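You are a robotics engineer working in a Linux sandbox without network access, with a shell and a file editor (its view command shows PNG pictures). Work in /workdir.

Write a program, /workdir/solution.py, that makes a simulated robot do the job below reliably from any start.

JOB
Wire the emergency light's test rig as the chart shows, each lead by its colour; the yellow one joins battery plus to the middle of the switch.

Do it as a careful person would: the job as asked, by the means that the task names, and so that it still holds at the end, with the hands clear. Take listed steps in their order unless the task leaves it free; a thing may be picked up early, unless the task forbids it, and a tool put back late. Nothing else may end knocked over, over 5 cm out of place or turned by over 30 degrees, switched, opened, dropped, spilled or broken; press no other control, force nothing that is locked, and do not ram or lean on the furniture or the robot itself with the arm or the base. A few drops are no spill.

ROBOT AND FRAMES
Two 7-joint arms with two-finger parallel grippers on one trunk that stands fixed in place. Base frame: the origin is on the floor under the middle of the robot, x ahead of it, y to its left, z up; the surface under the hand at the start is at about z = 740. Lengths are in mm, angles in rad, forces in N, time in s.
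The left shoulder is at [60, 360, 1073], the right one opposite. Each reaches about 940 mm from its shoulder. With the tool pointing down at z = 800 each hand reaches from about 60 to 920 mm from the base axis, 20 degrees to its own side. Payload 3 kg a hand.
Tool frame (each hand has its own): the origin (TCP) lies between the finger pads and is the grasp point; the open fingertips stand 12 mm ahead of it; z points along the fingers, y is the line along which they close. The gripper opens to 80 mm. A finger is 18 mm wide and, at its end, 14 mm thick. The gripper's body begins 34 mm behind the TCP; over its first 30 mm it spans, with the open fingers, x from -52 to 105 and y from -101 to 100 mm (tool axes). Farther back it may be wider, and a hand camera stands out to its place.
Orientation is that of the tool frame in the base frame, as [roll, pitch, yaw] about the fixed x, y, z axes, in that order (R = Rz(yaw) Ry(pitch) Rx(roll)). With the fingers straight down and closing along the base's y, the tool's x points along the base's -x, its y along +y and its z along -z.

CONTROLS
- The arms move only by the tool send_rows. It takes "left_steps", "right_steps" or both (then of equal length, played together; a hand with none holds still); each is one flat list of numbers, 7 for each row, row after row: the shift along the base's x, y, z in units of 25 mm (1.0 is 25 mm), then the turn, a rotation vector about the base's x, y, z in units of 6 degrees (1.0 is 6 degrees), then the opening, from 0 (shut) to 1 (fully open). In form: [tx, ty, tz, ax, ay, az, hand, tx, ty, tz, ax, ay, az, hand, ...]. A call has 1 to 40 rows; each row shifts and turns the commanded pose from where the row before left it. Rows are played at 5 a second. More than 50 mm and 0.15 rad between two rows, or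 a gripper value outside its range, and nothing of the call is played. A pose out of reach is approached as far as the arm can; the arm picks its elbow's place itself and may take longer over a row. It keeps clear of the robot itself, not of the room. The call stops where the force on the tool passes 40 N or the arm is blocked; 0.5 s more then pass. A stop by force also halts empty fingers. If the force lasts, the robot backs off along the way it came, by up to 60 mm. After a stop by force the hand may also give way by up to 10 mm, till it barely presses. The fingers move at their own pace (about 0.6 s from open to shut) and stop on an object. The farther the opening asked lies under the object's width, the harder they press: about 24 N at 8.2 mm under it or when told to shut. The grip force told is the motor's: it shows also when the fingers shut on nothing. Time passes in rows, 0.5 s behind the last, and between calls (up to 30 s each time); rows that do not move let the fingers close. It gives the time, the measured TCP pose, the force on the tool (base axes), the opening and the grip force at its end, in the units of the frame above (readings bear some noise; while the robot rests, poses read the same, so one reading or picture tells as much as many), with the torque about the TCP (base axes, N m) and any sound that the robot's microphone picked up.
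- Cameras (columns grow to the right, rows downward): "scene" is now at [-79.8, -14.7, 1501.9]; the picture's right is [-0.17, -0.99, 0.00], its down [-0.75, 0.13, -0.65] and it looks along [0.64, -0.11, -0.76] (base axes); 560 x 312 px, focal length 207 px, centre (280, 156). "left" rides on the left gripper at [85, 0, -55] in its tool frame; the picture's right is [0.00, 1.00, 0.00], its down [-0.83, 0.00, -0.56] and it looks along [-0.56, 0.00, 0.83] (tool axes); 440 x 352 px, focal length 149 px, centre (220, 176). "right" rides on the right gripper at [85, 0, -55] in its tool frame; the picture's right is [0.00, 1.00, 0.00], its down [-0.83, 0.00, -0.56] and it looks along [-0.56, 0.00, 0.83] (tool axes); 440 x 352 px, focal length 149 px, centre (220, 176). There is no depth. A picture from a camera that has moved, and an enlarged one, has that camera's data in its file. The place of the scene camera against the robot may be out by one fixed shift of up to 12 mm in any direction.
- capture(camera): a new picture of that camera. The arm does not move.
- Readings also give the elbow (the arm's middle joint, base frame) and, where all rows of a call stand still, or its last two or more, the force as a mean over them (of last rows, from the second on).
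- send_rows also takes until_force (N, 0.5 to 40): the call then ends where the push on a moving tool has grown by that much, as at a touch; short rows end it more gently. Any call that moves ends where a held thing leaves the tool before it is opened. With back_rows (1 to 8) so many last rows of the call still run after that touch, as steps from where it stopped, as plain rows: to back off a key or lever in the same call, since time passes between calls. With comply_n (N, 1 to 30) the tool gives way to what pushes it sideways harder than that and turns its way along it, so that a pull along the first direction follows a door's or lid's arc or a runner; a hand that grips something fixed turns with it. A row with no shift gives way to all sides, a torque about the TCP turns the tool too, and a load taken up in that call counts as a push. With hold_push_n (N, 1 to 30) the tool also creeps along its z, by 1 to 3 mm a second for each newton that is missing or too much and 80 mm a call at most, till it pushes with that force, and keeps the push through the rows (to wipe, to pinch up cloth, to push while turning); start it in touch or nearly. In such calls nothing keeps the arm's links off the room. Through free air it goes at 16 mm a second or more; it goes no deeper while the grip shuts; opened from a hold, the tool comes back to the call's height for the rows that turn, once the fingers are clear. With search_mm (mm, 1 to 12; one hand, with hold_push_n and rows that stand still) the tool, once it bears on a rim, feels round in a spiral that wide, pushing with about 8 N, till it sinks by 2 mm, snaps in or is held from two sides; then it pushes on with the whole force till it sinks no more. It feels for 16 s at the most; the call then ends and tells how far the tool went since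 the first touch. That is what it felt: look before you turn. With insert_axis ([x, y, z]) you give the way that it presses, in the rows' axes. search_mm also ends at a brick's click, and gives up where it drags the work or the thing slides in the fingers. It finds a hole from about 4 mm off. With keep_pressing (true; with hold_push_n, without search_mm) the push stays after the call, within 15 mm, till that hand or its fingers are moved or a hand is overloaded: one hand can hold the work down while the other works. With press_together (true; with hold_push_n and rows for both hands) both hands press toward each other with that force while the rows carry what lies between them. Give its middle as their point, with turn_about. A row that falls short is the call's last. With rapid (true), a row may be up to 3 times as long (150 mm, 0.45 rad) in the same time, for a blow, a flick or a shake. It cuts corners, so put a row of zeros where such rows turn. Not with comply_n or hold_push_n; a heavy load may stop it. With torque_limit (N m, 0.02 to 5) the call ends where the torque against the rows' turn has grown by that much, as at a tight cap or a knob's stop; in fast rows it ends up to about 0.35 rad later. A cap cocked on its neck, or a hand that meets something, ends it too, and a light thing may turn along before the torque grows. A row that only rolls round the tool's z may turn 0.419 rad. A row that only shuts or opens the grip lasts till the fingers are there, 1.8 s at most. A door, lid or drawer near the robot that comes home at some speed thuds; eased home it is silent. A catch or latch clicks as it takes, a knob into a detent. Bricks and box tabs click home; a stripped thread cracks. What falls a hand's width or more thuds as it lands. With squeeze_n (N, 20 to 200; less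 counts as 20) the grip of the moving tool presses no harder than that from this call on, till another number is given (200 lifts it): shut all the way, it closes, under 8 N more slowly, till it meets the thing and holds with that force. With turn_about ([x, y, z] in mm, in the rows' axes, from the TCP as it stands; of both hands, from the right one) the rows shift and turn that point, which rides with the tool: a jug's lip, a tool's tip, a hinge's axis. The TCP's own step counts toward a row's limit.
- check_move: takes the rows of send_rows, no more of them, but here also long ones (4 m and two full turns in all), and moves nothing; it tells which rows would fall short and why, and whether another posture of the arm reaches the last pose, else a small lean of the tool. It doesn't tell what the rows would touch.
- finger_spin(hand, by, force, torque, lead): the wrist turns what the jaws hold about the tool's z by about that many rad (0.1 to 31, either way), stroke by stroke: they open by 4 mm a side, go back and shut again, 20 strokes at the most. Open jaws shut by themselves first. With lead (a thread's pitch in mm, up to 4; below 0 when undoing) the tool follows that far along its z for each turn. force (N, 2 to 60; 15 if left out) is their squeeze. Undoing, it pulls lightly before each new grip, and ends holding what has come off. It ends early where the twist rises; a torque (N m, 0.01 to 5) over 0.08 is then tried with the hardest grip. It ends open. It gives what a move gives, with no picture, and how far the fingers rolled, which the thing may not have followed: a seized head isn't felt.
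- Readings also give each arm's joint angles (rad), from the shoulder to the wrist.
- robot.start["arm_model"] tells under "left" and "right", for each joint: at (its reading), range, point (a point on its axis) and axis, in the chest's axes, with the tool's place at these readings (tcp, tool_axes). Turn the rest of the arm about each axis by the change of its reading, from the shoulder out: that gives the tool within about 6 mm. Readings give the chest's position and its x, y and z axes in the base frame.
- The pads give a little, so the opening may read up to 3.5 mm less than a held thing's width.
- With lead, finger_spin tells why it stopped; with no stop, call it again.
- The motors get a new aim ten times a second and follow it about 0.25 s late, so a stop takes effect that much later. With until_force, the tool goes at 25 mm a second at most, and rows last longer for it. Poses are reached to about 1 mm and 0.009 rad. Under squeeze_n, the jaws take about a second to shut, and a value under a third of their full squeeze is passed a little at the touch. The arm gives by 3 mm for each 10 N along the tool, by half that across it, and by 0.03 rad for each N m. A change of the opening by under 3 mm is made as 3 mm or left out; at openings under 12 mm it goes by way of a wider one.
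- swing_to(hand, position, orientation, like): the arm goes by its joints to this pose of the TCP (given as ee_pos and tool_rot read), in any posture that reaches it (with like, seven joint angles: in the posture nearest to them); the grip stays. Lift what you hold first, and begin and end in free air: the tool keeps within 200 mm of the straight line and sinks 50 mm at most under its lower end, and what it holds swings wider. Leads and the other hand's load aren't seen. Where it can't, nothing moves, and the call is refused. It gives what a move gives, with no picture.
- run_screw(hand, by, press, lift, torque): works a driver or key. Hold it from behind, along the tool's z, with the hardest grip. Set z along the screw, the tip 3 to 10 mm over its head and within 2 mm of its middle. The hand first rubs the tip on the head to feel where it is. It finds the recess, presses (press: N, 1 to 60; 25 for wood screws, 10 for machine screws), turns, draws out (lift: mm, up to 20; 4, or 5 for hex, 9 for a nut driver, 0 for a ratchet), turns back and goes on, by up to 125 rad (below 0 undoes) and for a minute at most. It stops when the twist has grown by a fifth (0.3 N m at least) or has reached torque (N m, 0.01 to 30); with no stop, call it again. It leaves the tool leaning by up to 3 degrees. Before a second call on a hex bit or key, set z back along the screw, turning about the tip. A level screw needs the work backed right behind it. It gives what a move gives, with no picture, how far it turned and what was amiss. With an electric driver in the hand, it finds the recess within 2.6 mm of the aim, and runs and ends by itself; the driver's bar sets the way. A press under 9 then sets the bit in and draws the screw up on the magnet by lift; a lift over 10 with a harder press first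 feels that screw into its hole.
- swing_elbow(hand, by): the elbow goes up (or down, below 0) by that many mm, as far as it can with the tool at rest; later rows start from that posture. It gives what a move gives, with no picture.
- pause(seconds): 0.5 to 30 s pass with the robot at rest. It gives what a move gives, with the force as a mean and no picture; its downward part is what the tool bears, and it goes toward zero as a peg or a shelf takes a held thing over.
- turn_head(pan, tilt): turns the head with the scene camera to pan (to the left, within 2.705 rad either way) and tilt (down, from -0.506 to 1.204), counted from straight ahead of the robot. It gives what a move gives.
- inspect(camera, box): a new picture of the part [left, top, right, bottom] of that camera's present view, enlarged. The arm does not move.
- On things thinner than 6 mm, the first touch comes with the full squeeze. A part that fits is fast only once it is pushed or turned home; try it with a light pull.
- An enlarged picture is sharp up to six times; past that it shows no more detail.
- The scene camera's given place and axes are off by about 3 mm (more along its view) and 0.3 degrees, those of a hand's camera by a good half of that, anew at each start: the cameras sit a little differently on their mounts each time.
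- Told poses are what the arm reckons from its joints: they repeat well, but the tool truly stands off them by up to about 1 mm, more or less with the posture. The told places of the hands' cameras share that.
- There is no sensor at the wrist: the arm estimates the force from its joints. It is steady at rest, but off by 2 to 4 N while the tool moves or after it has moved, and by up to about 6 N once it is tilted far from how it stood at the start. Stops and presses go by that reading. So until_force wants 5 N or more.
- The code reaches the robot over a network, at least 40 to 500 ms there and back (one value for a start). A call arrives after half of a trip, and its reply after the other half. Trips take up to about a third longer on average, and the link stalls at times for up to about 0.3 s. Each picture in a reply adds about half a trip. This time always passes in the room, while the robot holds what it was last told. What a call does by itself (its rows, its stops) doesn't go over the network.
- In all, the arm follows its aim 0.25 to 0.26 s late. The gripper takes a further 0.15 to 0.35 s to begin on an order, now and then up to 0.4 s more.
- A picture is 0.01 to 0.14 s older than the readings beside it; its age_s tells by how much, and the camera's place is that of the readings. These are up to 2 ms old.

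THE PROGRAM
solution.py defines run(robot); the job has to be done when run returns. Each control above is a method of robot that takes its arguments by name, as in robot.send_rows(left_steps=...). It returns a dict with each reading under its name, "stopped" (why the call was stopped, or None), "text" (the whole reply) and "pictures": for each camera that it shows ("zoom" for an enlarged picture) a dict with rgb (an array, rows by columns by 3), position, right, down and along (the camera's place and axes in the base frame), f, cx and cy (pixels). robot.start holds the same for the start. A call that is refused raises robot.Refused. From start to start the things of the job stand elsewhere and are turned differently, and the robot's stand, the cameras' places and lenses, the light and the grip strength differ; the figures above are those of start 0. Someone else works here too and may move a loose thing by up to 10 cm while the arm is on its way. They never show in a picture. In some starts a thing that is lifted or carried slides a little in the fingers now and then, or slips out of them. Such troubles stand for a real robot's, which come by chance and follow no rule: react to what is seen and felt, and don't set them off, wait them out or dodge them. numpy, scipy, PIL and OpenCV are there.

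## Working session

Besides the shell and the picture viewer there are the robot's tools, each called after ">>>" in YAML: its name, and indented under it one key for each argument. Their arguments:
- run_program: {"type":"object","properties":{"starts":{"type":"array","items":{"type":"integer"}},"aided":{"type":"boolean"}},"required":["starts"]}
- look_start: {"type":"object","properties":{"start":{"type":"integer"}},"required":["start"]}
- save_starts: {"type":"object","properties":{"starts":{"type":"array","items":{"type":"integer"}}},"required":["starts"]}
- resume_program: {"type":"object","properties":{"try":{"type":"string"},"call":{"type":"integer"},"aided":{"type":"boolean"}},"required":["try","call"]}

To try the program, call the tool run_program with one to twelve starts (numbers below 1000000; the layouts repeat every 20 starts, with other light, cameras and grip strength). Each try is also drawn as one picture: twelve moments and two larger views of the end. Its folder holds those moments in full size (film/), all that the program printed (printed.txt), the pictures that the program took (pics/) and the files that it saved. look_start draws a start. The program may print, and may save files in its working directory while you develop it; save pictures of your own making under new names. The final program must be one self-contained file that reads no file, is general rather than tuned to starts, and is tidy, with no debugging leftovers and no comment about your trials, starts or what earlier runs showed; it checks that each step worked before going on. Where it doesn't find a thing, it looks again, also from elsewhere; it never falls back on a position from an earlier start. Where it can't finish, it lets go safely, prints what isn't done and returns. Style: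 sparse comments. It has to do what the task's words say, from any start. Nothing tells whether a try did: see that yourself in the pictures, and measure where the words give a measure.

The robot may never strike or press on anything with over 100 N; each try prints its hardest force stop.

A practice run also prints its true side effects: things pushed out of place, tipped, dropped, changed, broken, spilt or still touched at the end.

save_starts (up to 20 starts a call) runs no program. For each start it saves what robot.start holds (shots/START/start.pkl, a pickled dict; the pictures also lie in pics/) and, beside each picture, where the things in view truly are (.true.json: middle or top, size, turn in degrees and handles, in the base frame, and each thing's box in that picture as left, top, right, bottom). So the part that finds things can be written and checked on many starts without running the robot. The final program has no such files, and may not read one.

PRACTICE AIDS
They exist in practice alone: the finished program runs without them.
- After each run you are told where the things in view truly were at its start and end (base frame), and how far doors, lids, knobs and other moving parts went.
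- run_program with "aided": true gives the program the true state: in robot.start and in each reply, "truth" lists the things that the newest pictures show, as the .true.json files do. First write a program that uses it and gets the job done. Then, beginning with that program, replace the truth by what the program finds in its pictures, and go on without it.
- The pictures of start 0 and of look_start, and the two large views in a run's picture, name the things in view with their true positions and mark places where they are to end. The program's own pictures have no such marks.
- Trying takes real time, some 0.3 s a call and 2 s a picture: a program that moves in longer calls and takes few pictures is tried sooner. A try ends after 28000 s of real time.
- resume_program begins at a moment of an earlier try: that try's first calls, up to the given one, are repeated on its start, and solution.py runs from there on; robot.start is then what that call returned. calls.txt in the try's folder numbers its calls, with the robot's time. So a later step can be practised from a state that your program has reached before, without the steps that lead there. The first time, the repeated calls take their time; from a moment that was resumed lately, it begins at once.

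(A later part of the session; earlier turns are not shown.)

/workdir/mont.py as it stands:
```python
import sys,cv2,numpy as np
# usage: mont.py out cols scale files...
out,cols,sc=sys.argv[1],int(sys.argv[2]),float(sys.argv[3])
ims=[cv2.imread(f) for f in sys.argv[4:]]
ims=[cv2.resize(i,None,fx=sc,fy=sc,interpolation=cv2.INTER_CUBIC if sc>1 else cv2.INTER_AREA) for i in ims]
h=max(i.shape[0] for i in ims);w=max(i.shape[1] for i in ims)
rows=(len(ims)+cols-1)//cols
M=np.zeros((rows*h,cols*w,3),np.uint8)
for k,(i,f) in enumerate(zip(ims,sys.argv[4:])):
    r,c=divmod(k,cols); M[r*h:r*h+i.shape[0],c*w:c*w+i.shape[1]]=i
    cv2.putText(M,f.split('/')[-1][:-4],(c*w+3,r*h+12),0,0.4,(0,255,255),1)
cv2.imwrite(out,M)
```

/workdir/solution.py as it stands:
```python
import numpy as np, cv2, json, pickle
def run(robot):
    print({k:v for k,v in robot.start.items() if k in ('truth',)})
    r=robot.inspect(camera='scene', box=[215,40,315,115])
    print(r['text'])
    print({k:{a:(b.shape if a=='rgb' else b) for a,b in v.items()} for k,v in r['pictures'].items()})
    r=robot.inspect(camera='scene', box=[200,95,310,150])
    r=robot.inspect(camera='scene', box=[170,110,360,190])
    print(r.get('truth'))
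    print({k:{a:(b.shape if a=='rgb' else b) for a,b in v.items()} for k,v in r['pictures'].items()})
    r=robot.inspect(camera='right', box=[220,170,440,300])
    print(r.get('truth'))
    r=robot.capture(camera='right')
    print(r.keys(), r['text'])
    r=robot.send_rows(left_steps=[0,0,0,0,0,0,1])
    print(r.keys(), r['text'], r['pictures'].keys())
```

View /workdir/pics/m.png

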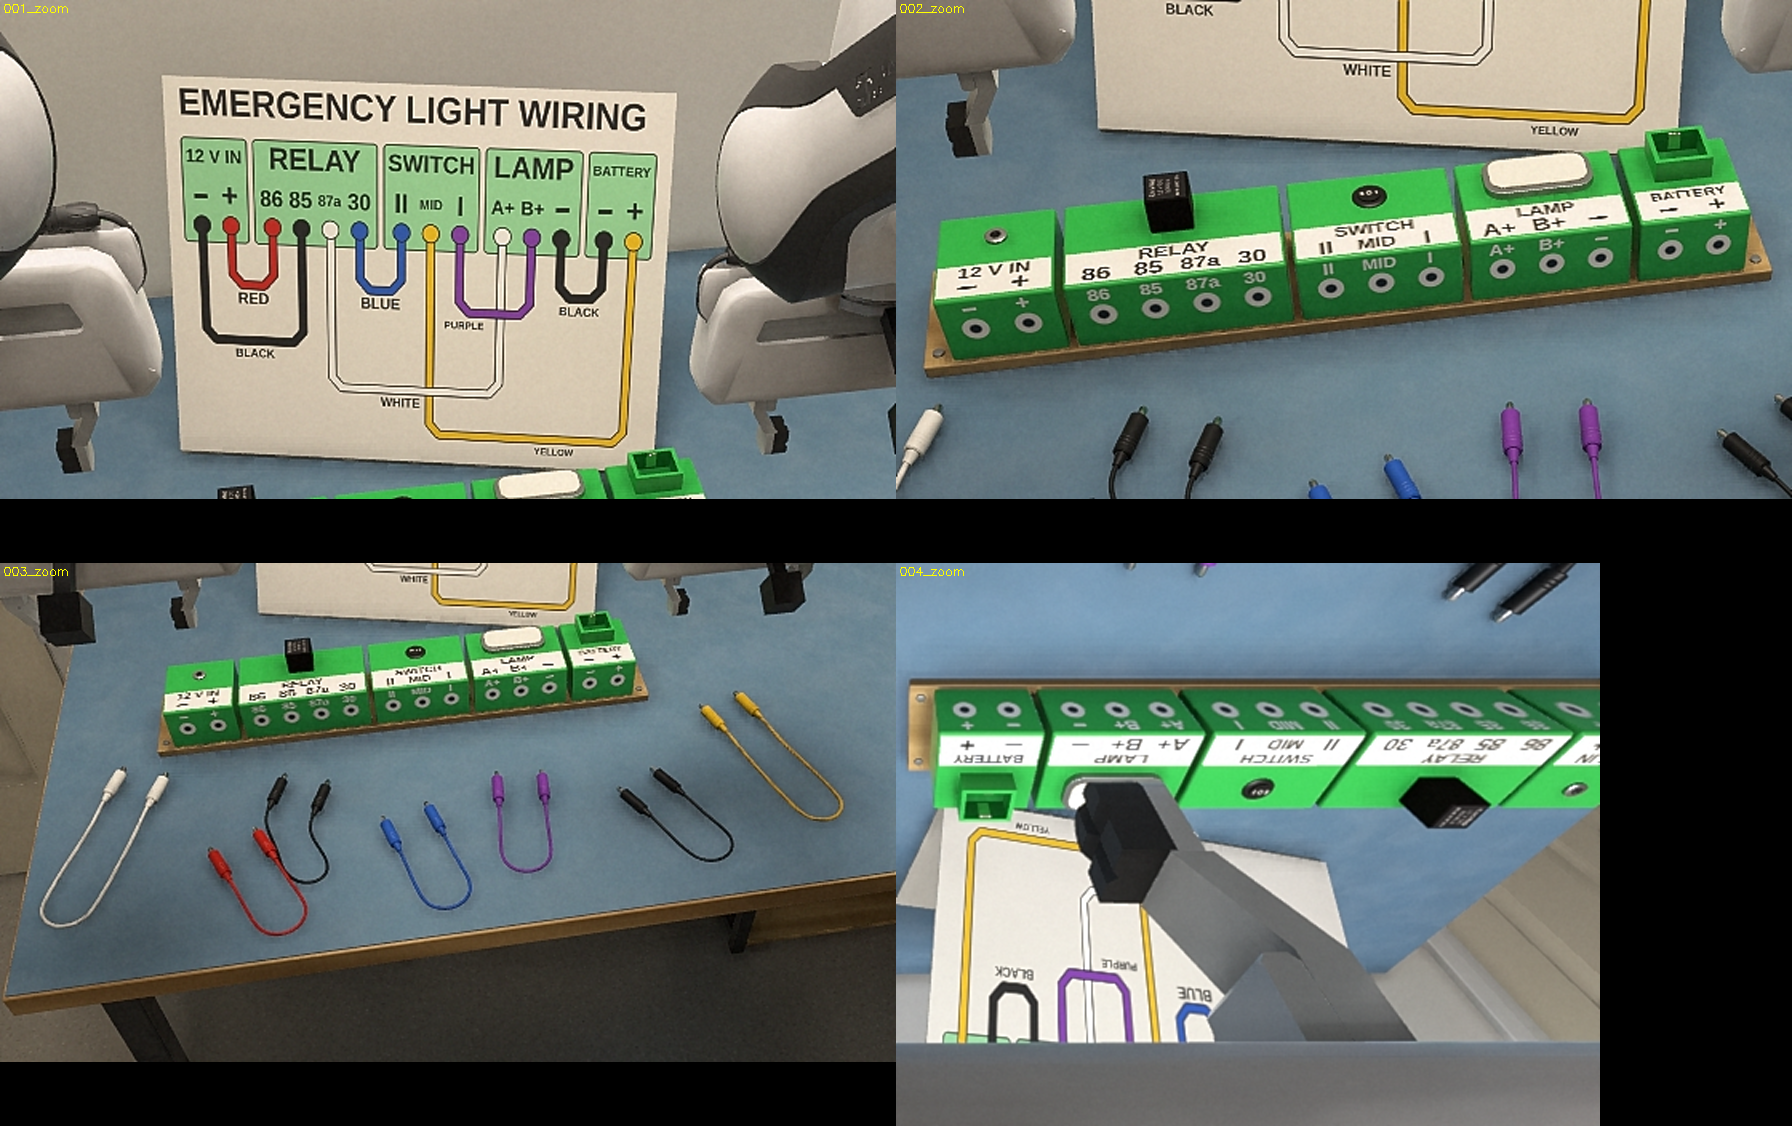

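```bash
cd /workdir; cat > lib0.py <<'EOF'
import numpy as np, cv2, json, pickle, time
from scipy.spatial.transform import Rotation as Rot
DOWN=np.diag([-1.,1,-1])
def orient(yaw,tilt=0.):
    return Rot.from_euler('z',yaw).as_matrix()@Rot.from_euler('y',-tilt).as_matrix()@DOWN
class Bot:
    def __init__(s,robot):
        s.r=robot; s.last=robot.start; s.open={'left':1.,'right':1.}; s.n=0; s.log=[]
    def pose(s,h):
        return np.array(s.last[h+'_ee_pos'],float),Rot.from_euler('xyz',s.last[h+'_tool_rot']).as_matrix()
    def rows(s,h,rows,**kw):
        r=s.r.send_rows(**{h+'_steps':[float(x) for x in np.ravel(rows)]},**kw); s.last=r
        if r['stopped']: print('stopped',r['stopped'])
        return r
    def move(s,h,p,R=None,op=None,step=40,astep=0.14,**kw):
        p0,R0=s.pose(h)
        if R is None:R=R0
        if op is not None:s.open[h]=op/80
        d=np.array(p)-p0; rv=Rot.from_matrix(R@R0.T).as_rotvec()
        n=max(1,int(np.ceil(max(np.linalg.norm(d)/step,np.linalg.norm(rv)/astep))))
        row=list(d/n/25)+list(np.degrees(rv)/n/6)+[s.open[h]]
        while n>0:
            r=s.rows(h,[row]*min(n,40),**kw); n-=40
            if r['stopped']:break
        return r
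    def grip(s,h,op,**kw):
        s.open[h]=op/80
        return s.rows(h,[[0,0,0,0,0,0,op/80]],**kw)
    def show(s,h,tag=''):
        l=s.last
        print(tag,'t',l['t'],l[h+'_ee_pos'],l[h+'_tool_rot'],'F',l[h+'_force'],'op',l[h+'_opening'],l[h+'_grasp_force'],l['stopped'])
    def pic(s,cam,box=None):
        r=s.r.capture(camera=cam) if box is None else s.r.inspect(camera=cam,box=[float(b) for b in box])
        p=r['pictures'][cam if box is None else 'zoom']; s.truth=r.get('truth'); return p
    def zoom(s,cam,P,k):
        c=s.cam(cam); u,v=project(c,P)
        W,H=(560,312) if cam=='scene' else (440,352)
        w,h=W/k,H/k
        l=np.clip(u-w/2,0,W-w);t=np.clip(v-h/2,0,H-h)
        return s.pic(cam,[l,t,l+w,t+h])
    def cam(s,cam):
        c=dict(s.r.start['pictures'][cam])
        if cam=='scene':return c
        p,R=s.pose(cam)
        c.update(position=p+R@[85,0,-55],right=R@[0,1,0],down=R@[-.826,0,-.564],along=R@[-.564,0,.826]);return c
def project(c,P):
    d=np.asarray(P,float)-c['position']; z=d@c['along']
    return np.stack([c['cx']+c['f']*(d@c['right'])/z,c['cy']+c['f']*(d@c['down'])/z],-1)
EOF
cat > exp.py <<'EOF'
def run(robot):
    import os
    print(os.getcwd(), os.listdir('.'), os.path.exists('/workdir/lib0.py'), os.cpu_count())
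    b=Bot(robot)
    b.move('left',[450,450,1065]); b.show('left')
    for y in (-250,-100,50,200):
        b.move('right',[600,y,880],orient(0,0.3)); b.show('right')
        b.pic('right'); print([t['name'] for t in b.truth])
        b.zoom('right',[740,y,775],2.5)
    b.move('right',[660,-200,830],orient(0,0.3)); b.show('right')
    b.pic('right'); b.zoom('right',[740,-200,775],2.5)
    b.move('right',[660,-200,830],orient(0,0.0)); b.show('right')
    b.pic('right'); b.zoom('right',[740,-200,775],2.5)
    b.grip('right',12); b.show('right'); b.pic('right'); b.zoom('right',[660,-200,830],3)
    b.grip('right',22); b.show('right'); b.zoom('right',[660,-200,830],3)
    b.zoom('scene',[660,-200,850],5)
    r=robot.turn_head(pan=1.5,tilt=0.); print(r['text'], r['pictures'].keys())
    b.pic('scene'); b.pic('left'); b.pic('right')
    for t in b.truth: print(t)
EOF
cat lib0.py exp.py > solution.py
```

```text
(no output)
```

>>> run_program:
  starts: [0]
  aided: true

```text
start 0: the program ran to its end; ended at 32 s after 29 calls; force stops 0; side effects: none; picture: runs/004_start0/film.png
truly, at the start (base frame, mm): white patch lead middle [591.0, 301.0, 742.0]; white plug middle [699.0, 288.0, 746.0], turned -110.0 degrees; white plug middle [683.0, 242.0, 746.0], turned -110.0 degrees; red patch lead middle [514.0, 124.0, 743.0]; red plug middle [569.0, 175.0, 746.0], turned -65.0 degrees; red plug middle [589.0, 132.0, 746.0], turned -65.0 degrees; black patch lead middle [578.0, 101.0, 743.0]; black plug middle [659.0, 118.0, 746.0], turned -111.0 degrees; black plug middle [642.0, 73.0, 746.0], turned -111.0 degrees; blue patch lead middle [519.0, -36.0, 743.0]; blue plug middle [580.0, 6.0, 746.0], turned -74.0 degrees; blue plug middle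 [593.0, -40.0, 746.0], turned -74.0 degrees; purple patch lead middle [550.0, -127.0, 743.0]; purple plug middle [623.0, -111.0, 746.0], turned -96.0 degrees; purple plug middle [618.0, -159.0, 746.0], turned -96.0 degrees; black patch lead middle [531.0, -303.0, 743.0]
truly, at the end (base frame, mm): white patch lead middle [591.0, 301.0, 742.0]; white plug middle [699.0, 288.0, 746.0], turned -110.0 degrees; white plug middle [683.0, 242.0, 746.0], turned -110.0 degrees; red patch lead middle [514.0, 124.0, 743.0]; red plug middle [569.0, 175.0, 746.0], turned -65.0 degrees; red plug middle [589.0, 132.0, 746.0], turned -65.0 degrees; black patch lead middle [578.0, 101.0, 743.0]; black plug middle [659.0, 118.0, 746.0], turned -111.0 degrees; black plug middle [642.0, 73.0, 746.0], turned -111.0 degrees; blue patch lead middle [519.0, -36.0, 743.0]; blue plug middle [580.0, 6.0, 746.0], turned -74.0 degrees; blue plug middle [593.0, -40.0, 746.0], turned -74.0 degrees; purple patch lead middle [550.0, -127.0, 743.0]; purple plug middle [623.0, -111.0, 746.0], turned -96.0 degrees; purple plug middle [618.0, -159.0, 746.0], turned -96.0 degrees; black patch lead middle [531.0, -303.0, 743.0]
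{'name': 'white patch lead', 'centre': [591.0, 301.0, 742.0], 'corners': [[523.0, 308.0, 742.0], [661.0, 250.0, 746.0], [677.0, 295.0, 746.0], [534.0, 339.0, 742.0]], 'top_z': 746.0}
{'name': 'white plug', 'centre': [699.0, 288.0, 746.0], 'size': [12.0, 12.0, 50.0], 'yaw': -110.0, 'tilt': 90, 'foot_top_z': [740.0, 752.0]}
{'name': 'white plug', 'centre': [683.0, 242.0, 746.0], 'size': [12.0, 12.0, 50.0], 'yaw': -110.0, 'tilt': 90, 'foot_top_z': [740.0, 752.0]}
{'name': 'red patch lead', 'centre': [514.0, 124.0, 743.0], 'corners': [[479.0, 126.0, 742.0], [492.0, 96.0, 742.0], [568.0, 122.0, 746.0], [548.0, 166.0, 746.0]], 'top_z': 746.0}
{'name': 'red plug', 'centre': [569.0, 175.0, 746.0], 'size': [12.0, 12.0, 50.0], 'yaw': -65.0, 'tilt': 90, 'foot_top_z': [740.0, 752.0]}
{'name': 'red plug', 'centre': [589.0, 132.0, 746.0], 'size': [12.0, 12.0, 50.0], 'yaw': -65.0, 'tilt': 90, 'foot_top_z': [740.0, 752.0]}
{'name': 'black patch lead', 'centre': [578.0, 101.0, 743.0], 'corners': [[539.0, 102.0, 742.0], [539.0, 76.0, 742.0], [621.0, 81.0, 746.0], [638.0, 126.0, 746.0]], 'top_z': 746.0}
{'name': 'black plug', 'centre': [659.0, 118.0, 746.0], 'size': [12.0, 12.0, 50.0], 'yaw': -111.0, 'tilt': 90, 'foot_top_z': [740.0, 752.0]}
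{'name': 'black plug', 'centre': [642.0, 73.0, 746.0], 'size': [12.0, 12.0, 50.0], 'yaw': -111.0, 'tilt': 90, 'foot_top_z': [740.0, 752.0]}
{'name': 'blue patch lead', 'centre': [519.0, -36.0, 743.0], 'corners': [[483.0, -29.0, 742.0], [492.0, -61.0, 742.0], [571.0, -47.0, 746.0], [558.0, 0.0, 746.0]], 'top_z': 746.0}
{'name': 'blue plug', 'centre': [580.0, 6.0, 746.0], 'size': [12.0, 12.0, 50.0], 'yaw': -74.0, 'tilt': 90, 'foot_top_z': [740.0, 752.0]}
{'name': 'blue plug', 'centre': [593.0, -40.0, 746.0], 'size': [12.0, 12.0, 50.0], 'yaw': -74.0, 'tilt': 90, 'foot_top_z': [740.0, 752.0]}
{'name': 'purple patch lead', 'centre': [550.0, -127.0, 743.0], 'corners': [[517.0, -141.0, 742.0], [595.0, -156.0, 746.0], [600.0, -108.0, 746.0], [521.0, -108.0, 742.0]], 'top_z': 746.0}
{'name': 'purple plug', 'centre': [623.0, -111.0, 746.0], 'size': [12.0, 12.0, 50.0], 'yaw': -96.0, 'tilt': 90, 'foot_top_z': [740.0, 752.0]}
{'name': 'purple plug', 'centre': [618.0, -159.0, 746.0], 'size': [12.0, 12.0, 50.0], 'yaw': -96.0, 'tilt': 90, 'foot_top_z': [740.0, 752.0]}
{'name': 'black patch lead', 'centre': [531.0, -303.0, 743.0], 'corners': [[495.0, -303.0, 742.0], [511.0, -332.0, 742.0], [584.0, -301.0, 746.0], [561.0, -259.0, 746.0]], 'top_z': 746.0}
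```

```bash
cd /workdir; d=$(ls -d runs/* | tail -1); cut -c1-330 $d/printed.txt | head -60; ls $d/pics/*.png
```

```text
/workdir/runs/004_start0 ['.link', 'solution.py', 'printed.txt', 'pics'] True 2
 t 2.4 [449.5, 450.7, 1064.8] [-3.138, 0.002, -3.141] F [0.6, -0.8, -2.1] op 80.0 0.1 None
 t 4.1 [599.3, -250.3, 880.6] [-3.14, 0.297, 3.14] F [-1.2, -0.8, -0.3] op 80.0 0.0 None
['white patch lead', 'white plug', 'white plug', 'red patch lead', 'red plug', 'red plug', 'black patch lead', 'black plug', 'black plug', 'blue patch lead', 'blue plug', 'blue plug', 'purple patch lead', 'purple plug', 'purple plug', 'black patch lead']
 t 7.1 [600.8, -99.9, 878.9] [-3.14, 0.304, -3.138] F [-0.4, 0.4, 0.2] op 80.0 0.1 None
['white patch lead', 'white plug', 'white plug', 'red patch lead', 'red plug', 'red plug', 'black patch lead', 'black plug', 'black plug', 'blue patch lead', 'blue plug', 'blue plug', 'purple patch lead', 'purple plug', 'purple plug', 'black patch lead']
 t 10.1 [599.6, 50.5, 880.6] [-3.14, 0.302, -3.14] F [-2.0, -0.2, 0.0] op 80.0 0.1 None
['white patch lead', 'white plug', 'white plug', 'red patch lead', 'red plug', 'red plug', 'black patch lead', 'black plug', 'black plug', 'blue patch lead', 'blue plug', 'blue plug', 'purple patch lead', 'purple plug', 'purple plug', 'black patch lead']
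 t 13.1 [599.7, 199.9, 879.5] [3.14, 0.297, 3.138] F [-1.7, -1.8, -1.2] op 80.0 0.0 None
['white patch lead', 'white plug', 'white plug', 'red patch lead', 'red plug', 'red plug', 'black patch lead', 'black plug', 'black plug', 'blue patch lead', 'blue plug', 'blue plug', 'purple patch lead', 'purple plug', 'purple plug', 'black patch lead']
 t 17.6 [660.3, -200.1, 829.8] [3.133, 0.301, 3.14] F [-1.5, 0.1, -0.5] op 80.0 0.0 None
 t 20.6 [660.6, -200.9, 829.6] [-3.135, -0.002, -3.138] F [-0.7, 0.0, -0.9] op 80.0 0.1 None
 t 23.6 [660.7, -200.8, 829.8] [-3.135, 0.0, -3.138] F [-0.7, 0.2, -0.8] op 11.5 0.1 None
 t 26.1 [660.7, -200.8, 829.8] [-3.135, 0.0, -3.138] F [-0.6, 0.2, -0.6] op 21.4 0.0 None
t: 30.0
left_ee_pos: [449.6, 449.9, 1065.2]
left_tool_rot: [-3.141, 0.0, 3.141]
left_force: [0.4, 0.5, -2.2]
left_ft_torque: [-0.1, -0.12, 0.08]
left_opening: 80.0
left_grasp_force: 0.0
left_joint angles: [0.012, -0.457, -0.225, 2.541, -0.113, 1.049, -0.133]
left_elbow: [-7.0, 379.0, 1391.9]
right_ee_pos: [660.7, -200.8, 829.8]
right_tool_rot: [-3.135, 0.0, -3.138]
right_force: [-0.7, 0.2, -0.7]
right_ft_torque: [-0.06, 0.03, 0.04]
right_opening: 21.4
right_grasp_force: 0.1
right_joint angles: [0.143, 0.567, 0.119, 1.939, -0.117, 0.644, 0.335]
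right_elbow: [294.8, -315.9, 1296.0]
chest position: [-0.0, -0.0, 1073.0]
chest axes: [[1.0, 0.0, 0.0], [0.0, 1.0, 0.0], [0.0, 0.0, 1.0]]
head pan, tilt: [1.499, 0.002] dict_keys([])
{'name': 'white patch lead', 'centre': [591.0, 301.0, 742.0], 'corners': [[523.0, 308.0, 742.0], [661.0, 250.0, 746.0], [677.0, 295.0, 746.0], [534.0, 339.0, 742.0]], 'top_z': 746.0}
{'name': 'white plug', 'centre': [699.0, 288.0, 746.0], 'size': [12.0, 12.0, 50.0], 'yaw': -110.0, 'tilt': 90, 'foot_top_z': [740.0, 752.0]}
{'name': 'white plug', 'centre': [683.0, 242.0, 746.0], 'size': [12.0, 12.0, 50.0], 'yaw': -110.0, 'tilt': 90, 'foot_top_z': [740.0, 752.0]}
{'name': 'red patch lead', 'centre': [514.0, 124.0, 743.0], 'corners': [[479.0, 126.0, 742.0], [492.0, 96.0, 742.0], [568.0, 122.0, 746.0], [548.0, 166.0, 746.0]], 'top_z': 746.0}
{'name': 'red plug', 'centre': [569.0, 175.0, 746.0], 'size': [12.0, 12.0, 50.0], 'yaw': -65.0, 'tilt': 90, 'foot_top_z': [740.0, 752.0]}
{'name': 'red plug', 'centre': [589.0, 132.0, 746.0], 'size': [12.0, 12.0, 50.0], 'yaw': -65.0, 'tilt': 90, 'foot_top_z': [740.0, 752.0]}
{'name': 'black patch lead', 'centre': [578.0, 101.0, 743.0], 'corners': [[539.0, 102.0, 742.0], [539.0, 76.0, 742.0], [621.0, 81.0, 746.0], [638.0, 126.0, 746.0]], 'top_z': 746.0}
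{'name': 'black plug', 'centre': [659.0, 118.0, 746.0], 'size': [12.0, 12.0, 50.0], 'yaw': -111.0, 'tilt': 90, 'foot_top_z': [740.0, 752.0]}
{'name': 'black plug', 'centre': [642.0, 73.0, 746.0], 'size': [12.0, 12.0, 50.0], 'yaw': -111.0, 'tilt': 90, 'foot_top_z': [740.0, 752.0]}
{'name': 'blue patch lead', 'centre': [519.0, -36.0, 743.0], 'corners': [[483.0, -29.0, 742.0], [492.0, -61.0, 742.0], [571.0, -47.0, 746.0], [558.0, 0.0, 746.0]], 'top_z': 746.0}
{'name': 'blue plug', 'centre': [580.0, 6.0, 746.0], 'size': [12.0, 12.0, 50.0], 'yaw': -74.0, 'tilt': 90, 'foot_top_z': [740.0, 752.0]}
{'name': 'blue plug', 'centre': [593.0, -40.0, 746.0], 'size': [12.0, 12.0, 50.0], 'yaw': -74.0, 'tilt': 90, 'foot_top_z': [740.0, 752.0]}
{'name': 'purple patch lead', 'centre': [550.0, -127.0, 743.0], 'corners': [[517.0, -141.0, 742.0], [595.0, -156.0, 746.0], [600.0, -108.0, 746.0], [521.0, -108.0, 742.0]], 'top_z': 746.0}
{'name': 'purple plug', 'centre': [623.0, -111.0, 746.0], 'size': [12.0, 12.0, 50.0], 'yaw': -96.0, 'tilt': 90, 'foot_top_z': [740.0, 752.0]}
{'name': 'purple plug', 'centre': [618.0, -159.0, 746.0], 'size': [12.0, 12.0, 50.0], 'yaw': -96.0, 'tilt': 90, 'foot_top_z': [740.0, 752.0]}
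{'name': 'black patch lead', 'centre': [531.0, -303.0, 743.0], 'corners': [[495.0, -303.0, 742.0], [511.0, -332.0, 742.0], [584.0, -301.0, 746.0], [561.0, -259.0, 746.0]], 'top_z': 746.0}
runs/004_start0/pics/000_left.png
runs/004_start0/pics/000_right.png
runs/004_start0/pics/000_scene.png
runs/004_start0/pics/003_right.png
runs/004_start0/pics/004_zoom.png
runs/004_start0/pics/007_right.png
runs/004_start0/pics/008_zoom.png
runs/004_start0/pics/010_right.png
runs/004_start0/pics/012_zoom.png
runs/004_start0/pics/014_right.png
runs/004_start0/pics/015_zoom.png
runs/004_start0/pics/018_right.png
runs/004_start0/pics/019_zoom.png
runs/004_start0/pics/021_right.png
runs/004_start0/pics/022_zoom.png
runs/004_start0/pics/025_right.png
runs/004_start0/pics/026_zoom.png
runs/004_start0/pics/028_zoom.png
runs/004_start0/pics/029_zoom.png
runs/004_start0/pics/032_scene.png
runs/004_start0/pics/033_left.png
runs/004_start0/pics/034_right.png
```

```bash
cd /workdir; d=runs/004_start0/pics; python3 mont.py pics/m.png 4 1.0 $d/0{03_right,04_zoom,07_right,08_zoom,10_right,12_zoom,14_right,15_zoom,18_right,19_zoom,21_right,22_zoom,25_right,26_zoom,28_zoom,29_zoom}.png
```

```text
(no output)
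```

View /workdir/pics/m.png

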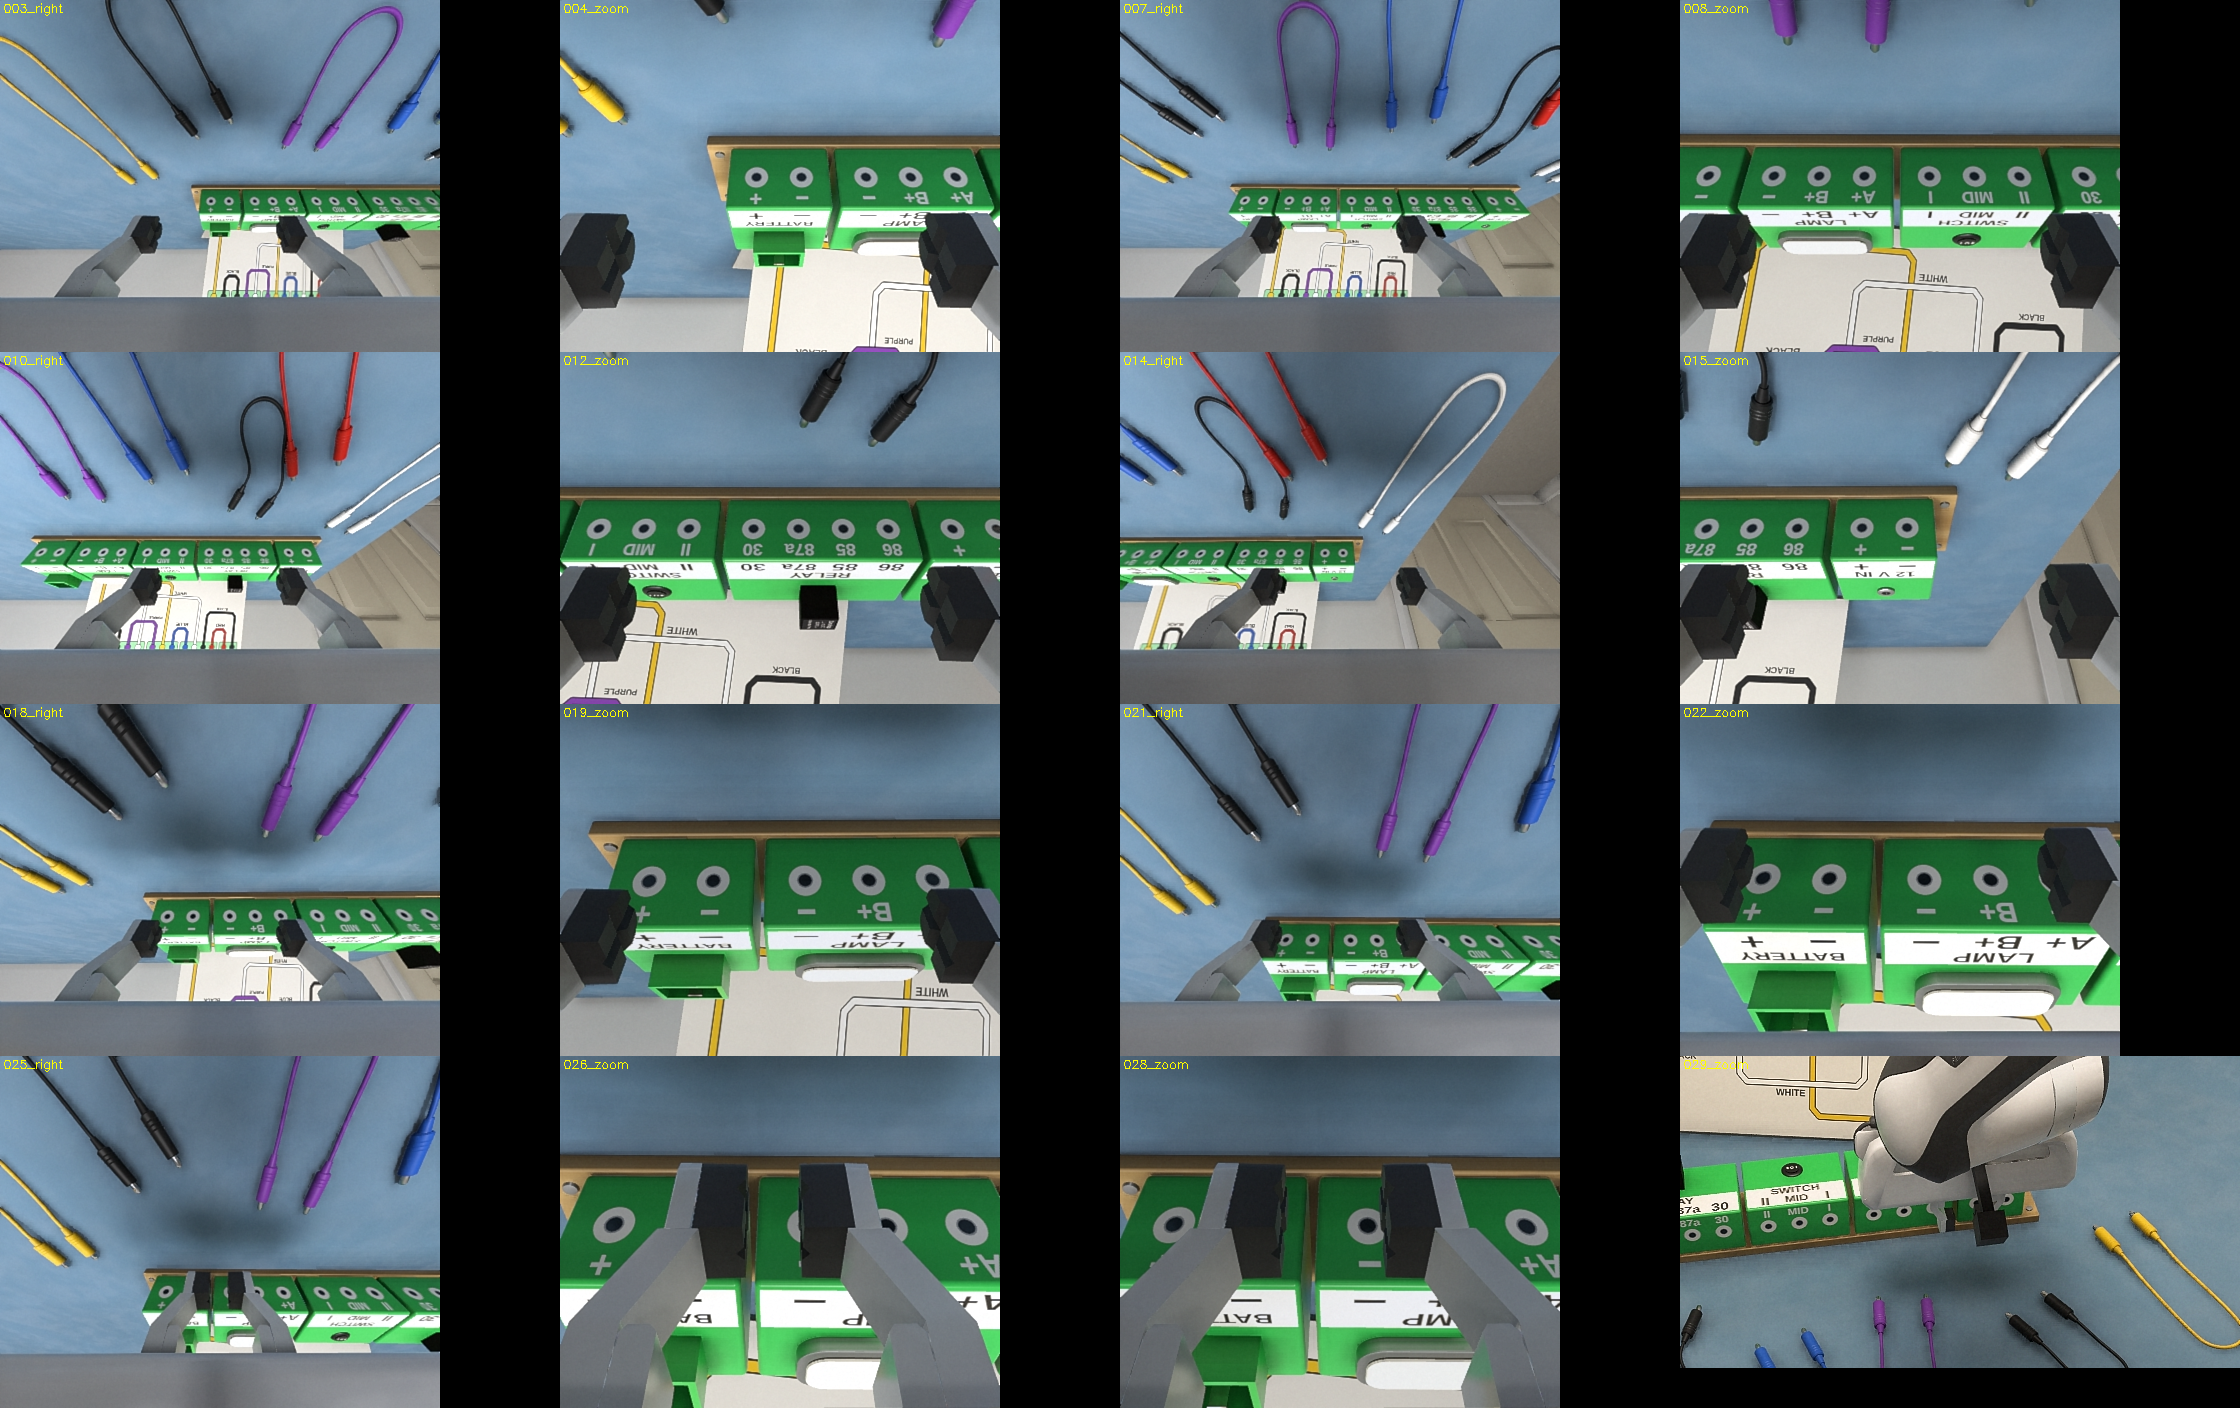

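```bash
cd /workdir; cat > dev.py <<'EOF'
import numpy as np, cv2, json, glob
def load(f):
    f=f[:-4] if f.endswith('.png') else f
    c=json.load(open(f+'.json'))
    for k in ('position','right','down','along'): c[k]=np.array(c[k],float)
    c['rgb']=cv2.cvtColor(cv2.imread(f+'.png'),cv2.COLOR_BGR2RGB)
    return c
def save(f,rgb): cv2.imwrite(f,cv2.cvtColor(np.ascontiguousarray(rgb),cv2.COLOR_RGB2BGR))
def project(c,P):
    d=np.asarray(P,float)-c['position']; z=d@c['along']
    return np.stack([c['cx']+c['f']*(d@c['right'])/z,c['cy']+c['f']*(d@c['down'])/z],-1)
def ray(c,uv):
    uv=np.asarray(uv,float)
    d=c['along']+((uv[...,0]-c['cx'])/c['f'])[...,None]*c['right']+((uv[...,1]-c['cy'])/c['f'])[...,None]*c['down']
    return d/np.linalg.norm(d,axis=-1,keepdims=True)
def tri(obs):
    A=np.zeros((3,3));b=np.zeros(3)
    for c,uv in obs:
        d=ray(c,uv);M=np.eye(3)-np.outer(d,d);A+=M;b+=M@c['position']
    P=np.linalg.solve(A,b)
    return P,[np.round(project(c,P)-uv,2) for c,uv in obs]
def tile(ims,cols,labels=None):
    h=max(i.shape[0] for i in ims);w=max(i.shape[1] for i in ims)
    rows=(len(ims)+cols-1)//cols
    M=np.zeros((rows*h,cols*w,3),np.uint8)
    for k,i in enumerate(ims):
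        if i.ndim==2: i=np.dstack([i]*3)
        r,c=divmod(k,cols); M[r*h:r*h+i.shape[0],c*w:c*w+i.shape[1]]=i
        if labels: cv2.putText(M,str(labels[k]),(c*w+3,r*h+12),0,0.4,(255,255,0),1)
    return M
EOF
cat > t1.py <<'EOF'
from dev import *
def rings(c):
    im=c['rgb'].astype(float); g=(im[...,1]-np.maximum(im[...,0],im[...,2]))/(im.sum(2)+30)
    m=(g<0.06).astype(np.uint8)
    n,l,st,ce=cv2.connectedComponentsWithStats(m,connectivity=4)
    out=[]
    v=im.mean(2)
    for i in range(1,n):
        x,y,w,h,a=st[i]
        if 30<a<3000 and a>0.6*w*h and 0.5<w/h<2.2:
            u,vv=ce[i]
            if v[int(round(vv)),int(round(u))]<0.55*np.percentile(v[l==i],70): out.append((u+.5,vv+.5,w,h))
    return sorted(out)
d='runs/004_start0/pics/'
C={n:load(d+n) for n in ['003_right','004_zoom','007_right','008_zoom','010_right','012_zoom','014_right','015_zoom','018_right','019_zoom','022_zoom']}
for n,c in C.items(): print(n,np.round(rings(c),1).tolist())
first={'004_zoom':13,'008_zoom':12,'012_zoom':8,'015_zoom':4,'019_zoom':13,'007_right':13,'010_right':13,'018_right':13,'003_right':13}
obs={k:[] for k in range(14)}
for n in ['004_zoom','008_zoom','012_zoom','015_zoom','019_zoom']:
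    for j,r in enumerate(rings(C[n])): obs[first[n]-j].append((C[n],np.array(r[:2])))
for k in obs:
    if len(obs[k])>1: print(k,*tri(obs[k]))
EOF
python3 t1.py
```

```text
003_right [[211.1, 201.2, 10.0, 8.0], [228.9, 201.2, 10.0, 8.0], [254.7, 201.1, 9.0, 8.0], [272.6, 201.1, 9.0, 8.0], [290.5, 201.1, 9.0, 8.0], [316.6, 201.1, 9.0, 8.0], [334.3, 201.2, 10.0, 8.0], [352.1, 201.1, 10.0, 8.0], [378.1, 201.1, 10.0, 8.0], [414.0, 201.1, 12.0, 8.0], [431.8, 201.1, 12.0, 8.0]]
004_zoom [[196.6, 177.3, 23.0, 20.0], [241.5, 177.3, 23.0, 20.0], [305.9, 177.2, 23.0, 20.0], [350.7, 177.3, 23.0, 20.0], [395.6, 177.2, 23.0, 20.0]]
007_right [[125.0, 200.4, 10.0, 9.0], [143.2, 200.6, 10.0, 9.0], [169.4, 200.7, 9.0, 9.0], [187.5, 200.8, 9.0, 8.0], [205.6, 200.8, 9.0, 8.0], [231.4, 200.8, 9.0, 8.0], [249.4, 200.8, 9.0, 8.0], [267.5, 200.8, 9.0, 8.0], [293.4, 200.9, 10.0, 8.0], [311.3, 201.0, 10.0, 8.0], [329.1, 200.9, 10.0, 8.0], [347.0, 201.0, 10.0, 8.0], [372.5, 201.0, 11.0, 8.0], [390.3, 201.1, 11.0, 8.0]]
008_zoom [[28.7, 176.0, 24.0, 20.0], [93.9, 176.1, 24.0, 20.0], [139.3, 176.2, 23.0, 20.0], [184.4, 176.2, 23.0, 20.0], [249.4, 176.4, 23.0, 21.0], [288.4, 197.6, 12.0, 11.0], [294.4, 176.5, 23.0, 21.0], [339.4, 176.7, 23.0, 21.0], [404.0, 176.8, 24.0, 20.0]]
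010_right [[41.2, 200.1, 12.0, 8.0], [59.3, 200.2, 11.0, 8.0], [85.2, 200.2, 10.0, 8.0], [103.3, 200.3, 10.0, 9.0], [121.4, 200.1, 10.0, 8.0], [147.3, 200.4, 9.0, 9.0], [165.5, 200.4, 9.0, 9.0], [183.5, 200.5, 9.0, 9.0], [209.2, 200.6, 9.0, 9.0], [227.2, 200.6, 9.0, 8.0], [245.2, 200.8, 9.0, 8.0], [262.9, 200.8, 10.0, 8.0], [288.7, 200.7, 9.0, 8.0], [306.6, 200.8, 9.0, 8.0]]
012_zoom [[39.0, 176.8, 24.0, 20.0], [84.1, 176.9, 24.0, 20.0], [129.0, 176.9, 24.0, 20.0], [193.6, 176.9, 23.0, 20.0], [238.4, 177.0, 23.0, 20.0], [283.3, 177.0, 23.0, 20.0], [328.1, 177.1, 23.0, 20.0], [332.6, 197.7, 19.0, 12.0], [392.5, 177.1, 23.0, 20.0], [433.5, 176.1, 15.0, 20.0]]
014_right [[17.9, 202.1, 12.0, 8.0], [36.0, 202.0, 12.0, 8.0], [62.4, 201.9, 11.0, 8.0], [80.4, 201.9, 11.0, 8.0], [98.7, 201.8, 10.0, 8.0], [124.8, 201.6, 10.0, 9.0], [142.9, 201.4, 10.0, 9.0], [161.0, 201.2, 10.0, 9.0], [179.1, 201.2, 10.0, 8.0], [205.1, 201.1, 9.0, 8.0], [223.2, 201.0, 9.0, 8.0]]
015_zoom [[26.8, 176.9, 24.0, 20.0], [66.9, 197.4, 20.0, 11.0], [72.1, 176.7, 24.0, 21.0], [113.5, 197.2, 19.0, 12.0], [117.3, 176.2, 23.0, 20.0], [182.0, 176.0, 22.0, 20.0], [227.1, 175.8, 22.0, 20.0]]
018_right [[167.5, 212.7, 13.0, 12.0], [193.1, 212.4, 13.0, 12.0], [229.8, 212.1, 13.0, 12.0], [255.3, 212.0, 13.0, 12.0], [317.3, 211.8, 14.0, 12.0], [342.7, 211.6, 15.0, 12.0], [367.8, 211.3, 16.0, 12.0], [404.1, 211.1, 16.0, 12.0], [429.4, 211.0, 17.0, 12.0]]
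019_zoom [[89.2, 177.6, 33.0, 31.0], [153.2, 177.1, 32.0, 30.0], [245.1, 176.8, 32.0, 30.0], [308.8, 176.2, 32.0, 30.0]]
022_zoom [[149.2, 175.2, 34.0, 30.0], [244.4, 175.8, 33.0, 30.0], [310.6, 176.2, 34.0, 30.0]]Traceback (most recent call last):
  File "/workdir/t1.py", line 20, in <module>
    for j,r in enumerate(rings(C[n])): obs[first[n]-j].append((C[n],np.array(r[:2])))
                                       ~~~^^^^^^^^^^^^
KeyError: -1
```

```bash
cd /workdir; cat >> t1.py <<'EOF'
EOF
sed -i 's/for j,r in enumerate(rings(C\[n\])): obs/for j,r in enumerate([r for r in rings(C[n]) if r[1]<190 and r[2]>20 or n.endswith("right")]): obs/; s/for n in \[.004_zoom.,.008_zoom.,.012_zoom.,.015_zoom.,.019_zoom.\]:/for n in ["004_zoom","008_zoom","012_zoom","015_zoom","019_zoom","007_right","010_right"]:/; s/^for n,c in C.items.*//' t1.py; python3 t1.py
```

```text
0 [738.73418828 205.05712293 777.95591355] [array([0.07, 0.62]), array([ 0.05, -0.12]), array([-0.1 , -0.11])]
1 [738.41272805 172.91451742 778.01033161] [array([-0.16,  0.01]), array([0.07, 0.57]), array([ 0.05, -0.13]), array([-0.05, -0.08])]
2 [738.02807886 126.75656758 778.21008436] [array([-0.08,  0.07]), array([-0.07,  0.78]), array([-0.04, -0.16]), array([ 0.03, -0.16])]
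3 [737.88046529  94.82259577 778.27316308] [array([0.1 , 0.13]), array([0.1 , 0.63]), array([ 0.07, -0.1 ]), array([-0.16, -0.18])]
4 [737.40802584  62.74686785 778.42738206] [array([0.13, 0.08]), array([-0.08,  0.67]), array([-0.03, -0.23]), array([-0.05, -0.05])]
5 [737.53223451  30.79417745 778.53519194] [array([ 0.06, -0.25]), array([0.13, 0.41]), array([-0.05, -0.1 ]), array([-0.05,  0.07])]
6 [737.4020654  -15.13339512 778.49426638] [array([ 0.04, -0.29]), array([0.29, 0.38]), array([-0.03, -0.1 ]), array([-0.11,  0.09])]
7 [737.40902803 -47.12780726 778.44278215] [array([-0.04, -0.25]), array([0.22, 0.36]), array([ 0.  , -0.16]), array([-0.09,  0.15])]
8 [736.85500916 -79.05139224 778.70488783] [array([-0.06, -0.19]), array([0.07, 0.39]), array([ 0.01, -0.2 ]), array([-0.03,  0.15])]
9 [ 737.53876388 -125.17236305  778.31281509] [array([ 0.49, -0.49]), array([-0.24, -0.07]), array([-0.26, -0.17]), array([0.22, 0.42])]
10 [ 737.2540436  -157.08126161  778.45829922] [array([ 0.65, -0.51]), array([-0.32, -0.08]), array([-0.44,  0.44]), array([-0.18, -0.18]), array([0.24, 0.31])]
11 [ 737.12146679 -188.9989517   778.46107449] [array([ 0.65, -0.44]), array([-0.19, -0.08]), array([-0.56,  0.28]), array([-0.21, -0.15]), array([0.25, 0.3 ])]
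12 [ 736.93832208 -234.8686062   778.4574386 ] [array([ 0.47, -0.51]), array([-0.13, -0.16]), array([-0.65,  0.4 ]), array([-0.12, -0.09]), array([0.21, 0.28])]
13 [ 736.76032663 -266.8081407   778.39003172] [array([ 0.48, -0.68]), array([-0.88,  0.18]), array([-0.1 , -0.07]), array([0.18, 0.31])]
```

```bash
cd /workdir; cat >> dev.py <<'EOF'
def warp(c,o,ax,ay,nx,ny):
    gx,gy=np.meshgrid(np.arange(nx)+.5,np.arange(ny)+.5)
    P=np.asarray(o,float)+gx[...,None]*np.asarray(ax,float)+gy[...,None]*np.asarray(ay,float)
    uv=project(c,P).astype(np.float32)-.5
    return cv2.remap(c['rgb'],uv[...,0],uv[...,1],cv2.INTER_CUBIC)
def grid(im,step,col=(255,255,0)):
    im=im.copy()
    im[::step,::4]=col; im[::4,::step]=col
    return im
EOF
cat > t2.py <<'EOF'
from dev import *
d='runs/004_start0/pics/'
a=warp(load(d+'019_zoom'),[737,-160,840],[0,-1/6,0],[0,0,-1/6],900,660)
b=warp(load(d+'021_right'),[660,-80,746],[0,-1/6,0],[-1/6,0,0],900,660)
c=warp(load(d+'015_zoom'),[740,330,746],[0,-1/6,0],[-1/6,0,0],900,660)
e=warp(load('runs/003_start0/pics/002_zoom'),[737.5,240,840],[0,-1/6,0],[0,0,-1/6],900,660)
save('pics/m.png',tile([grid(x,60) for x in (a,b,c,e)],2))
# relay, battery
A=load(d+'012_zoom');B=load('runs/003_start0/pics/002_zoom');C=load('runs/003_start0/pics/004_zoom')
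print(tri([(A,np.array([258,272.])),(B,np.array([(1166-896)/1.6,185/1.6]))]))
print(tri([(load(d+'008_zoom'),np.array([286,240.])),(B,np.array([(1368-896)/1.6,195/1.6]))]))
print(tri([(load(d+'019_zoom'),np.array([127,290.])),(B,np.array([(1680-896)/1.6,140/1.6]))]))
EOF
python3 t2.py
```

```text
(array([824.18680972,  79.72157036, 818.97771705]), [array([-1.41,  0.02]), array([-1.13,  0.21])])
(array([815.75433734, -46.98227852, 797.7896739 ]), [array([-3.47,  2.29]), array([-2.57,  2.13])])
(array([ 821.02301359, -260.05412958,  813.64728062]), [array([-1.64,  0.05]), array([-0.93,  0.08])])
```

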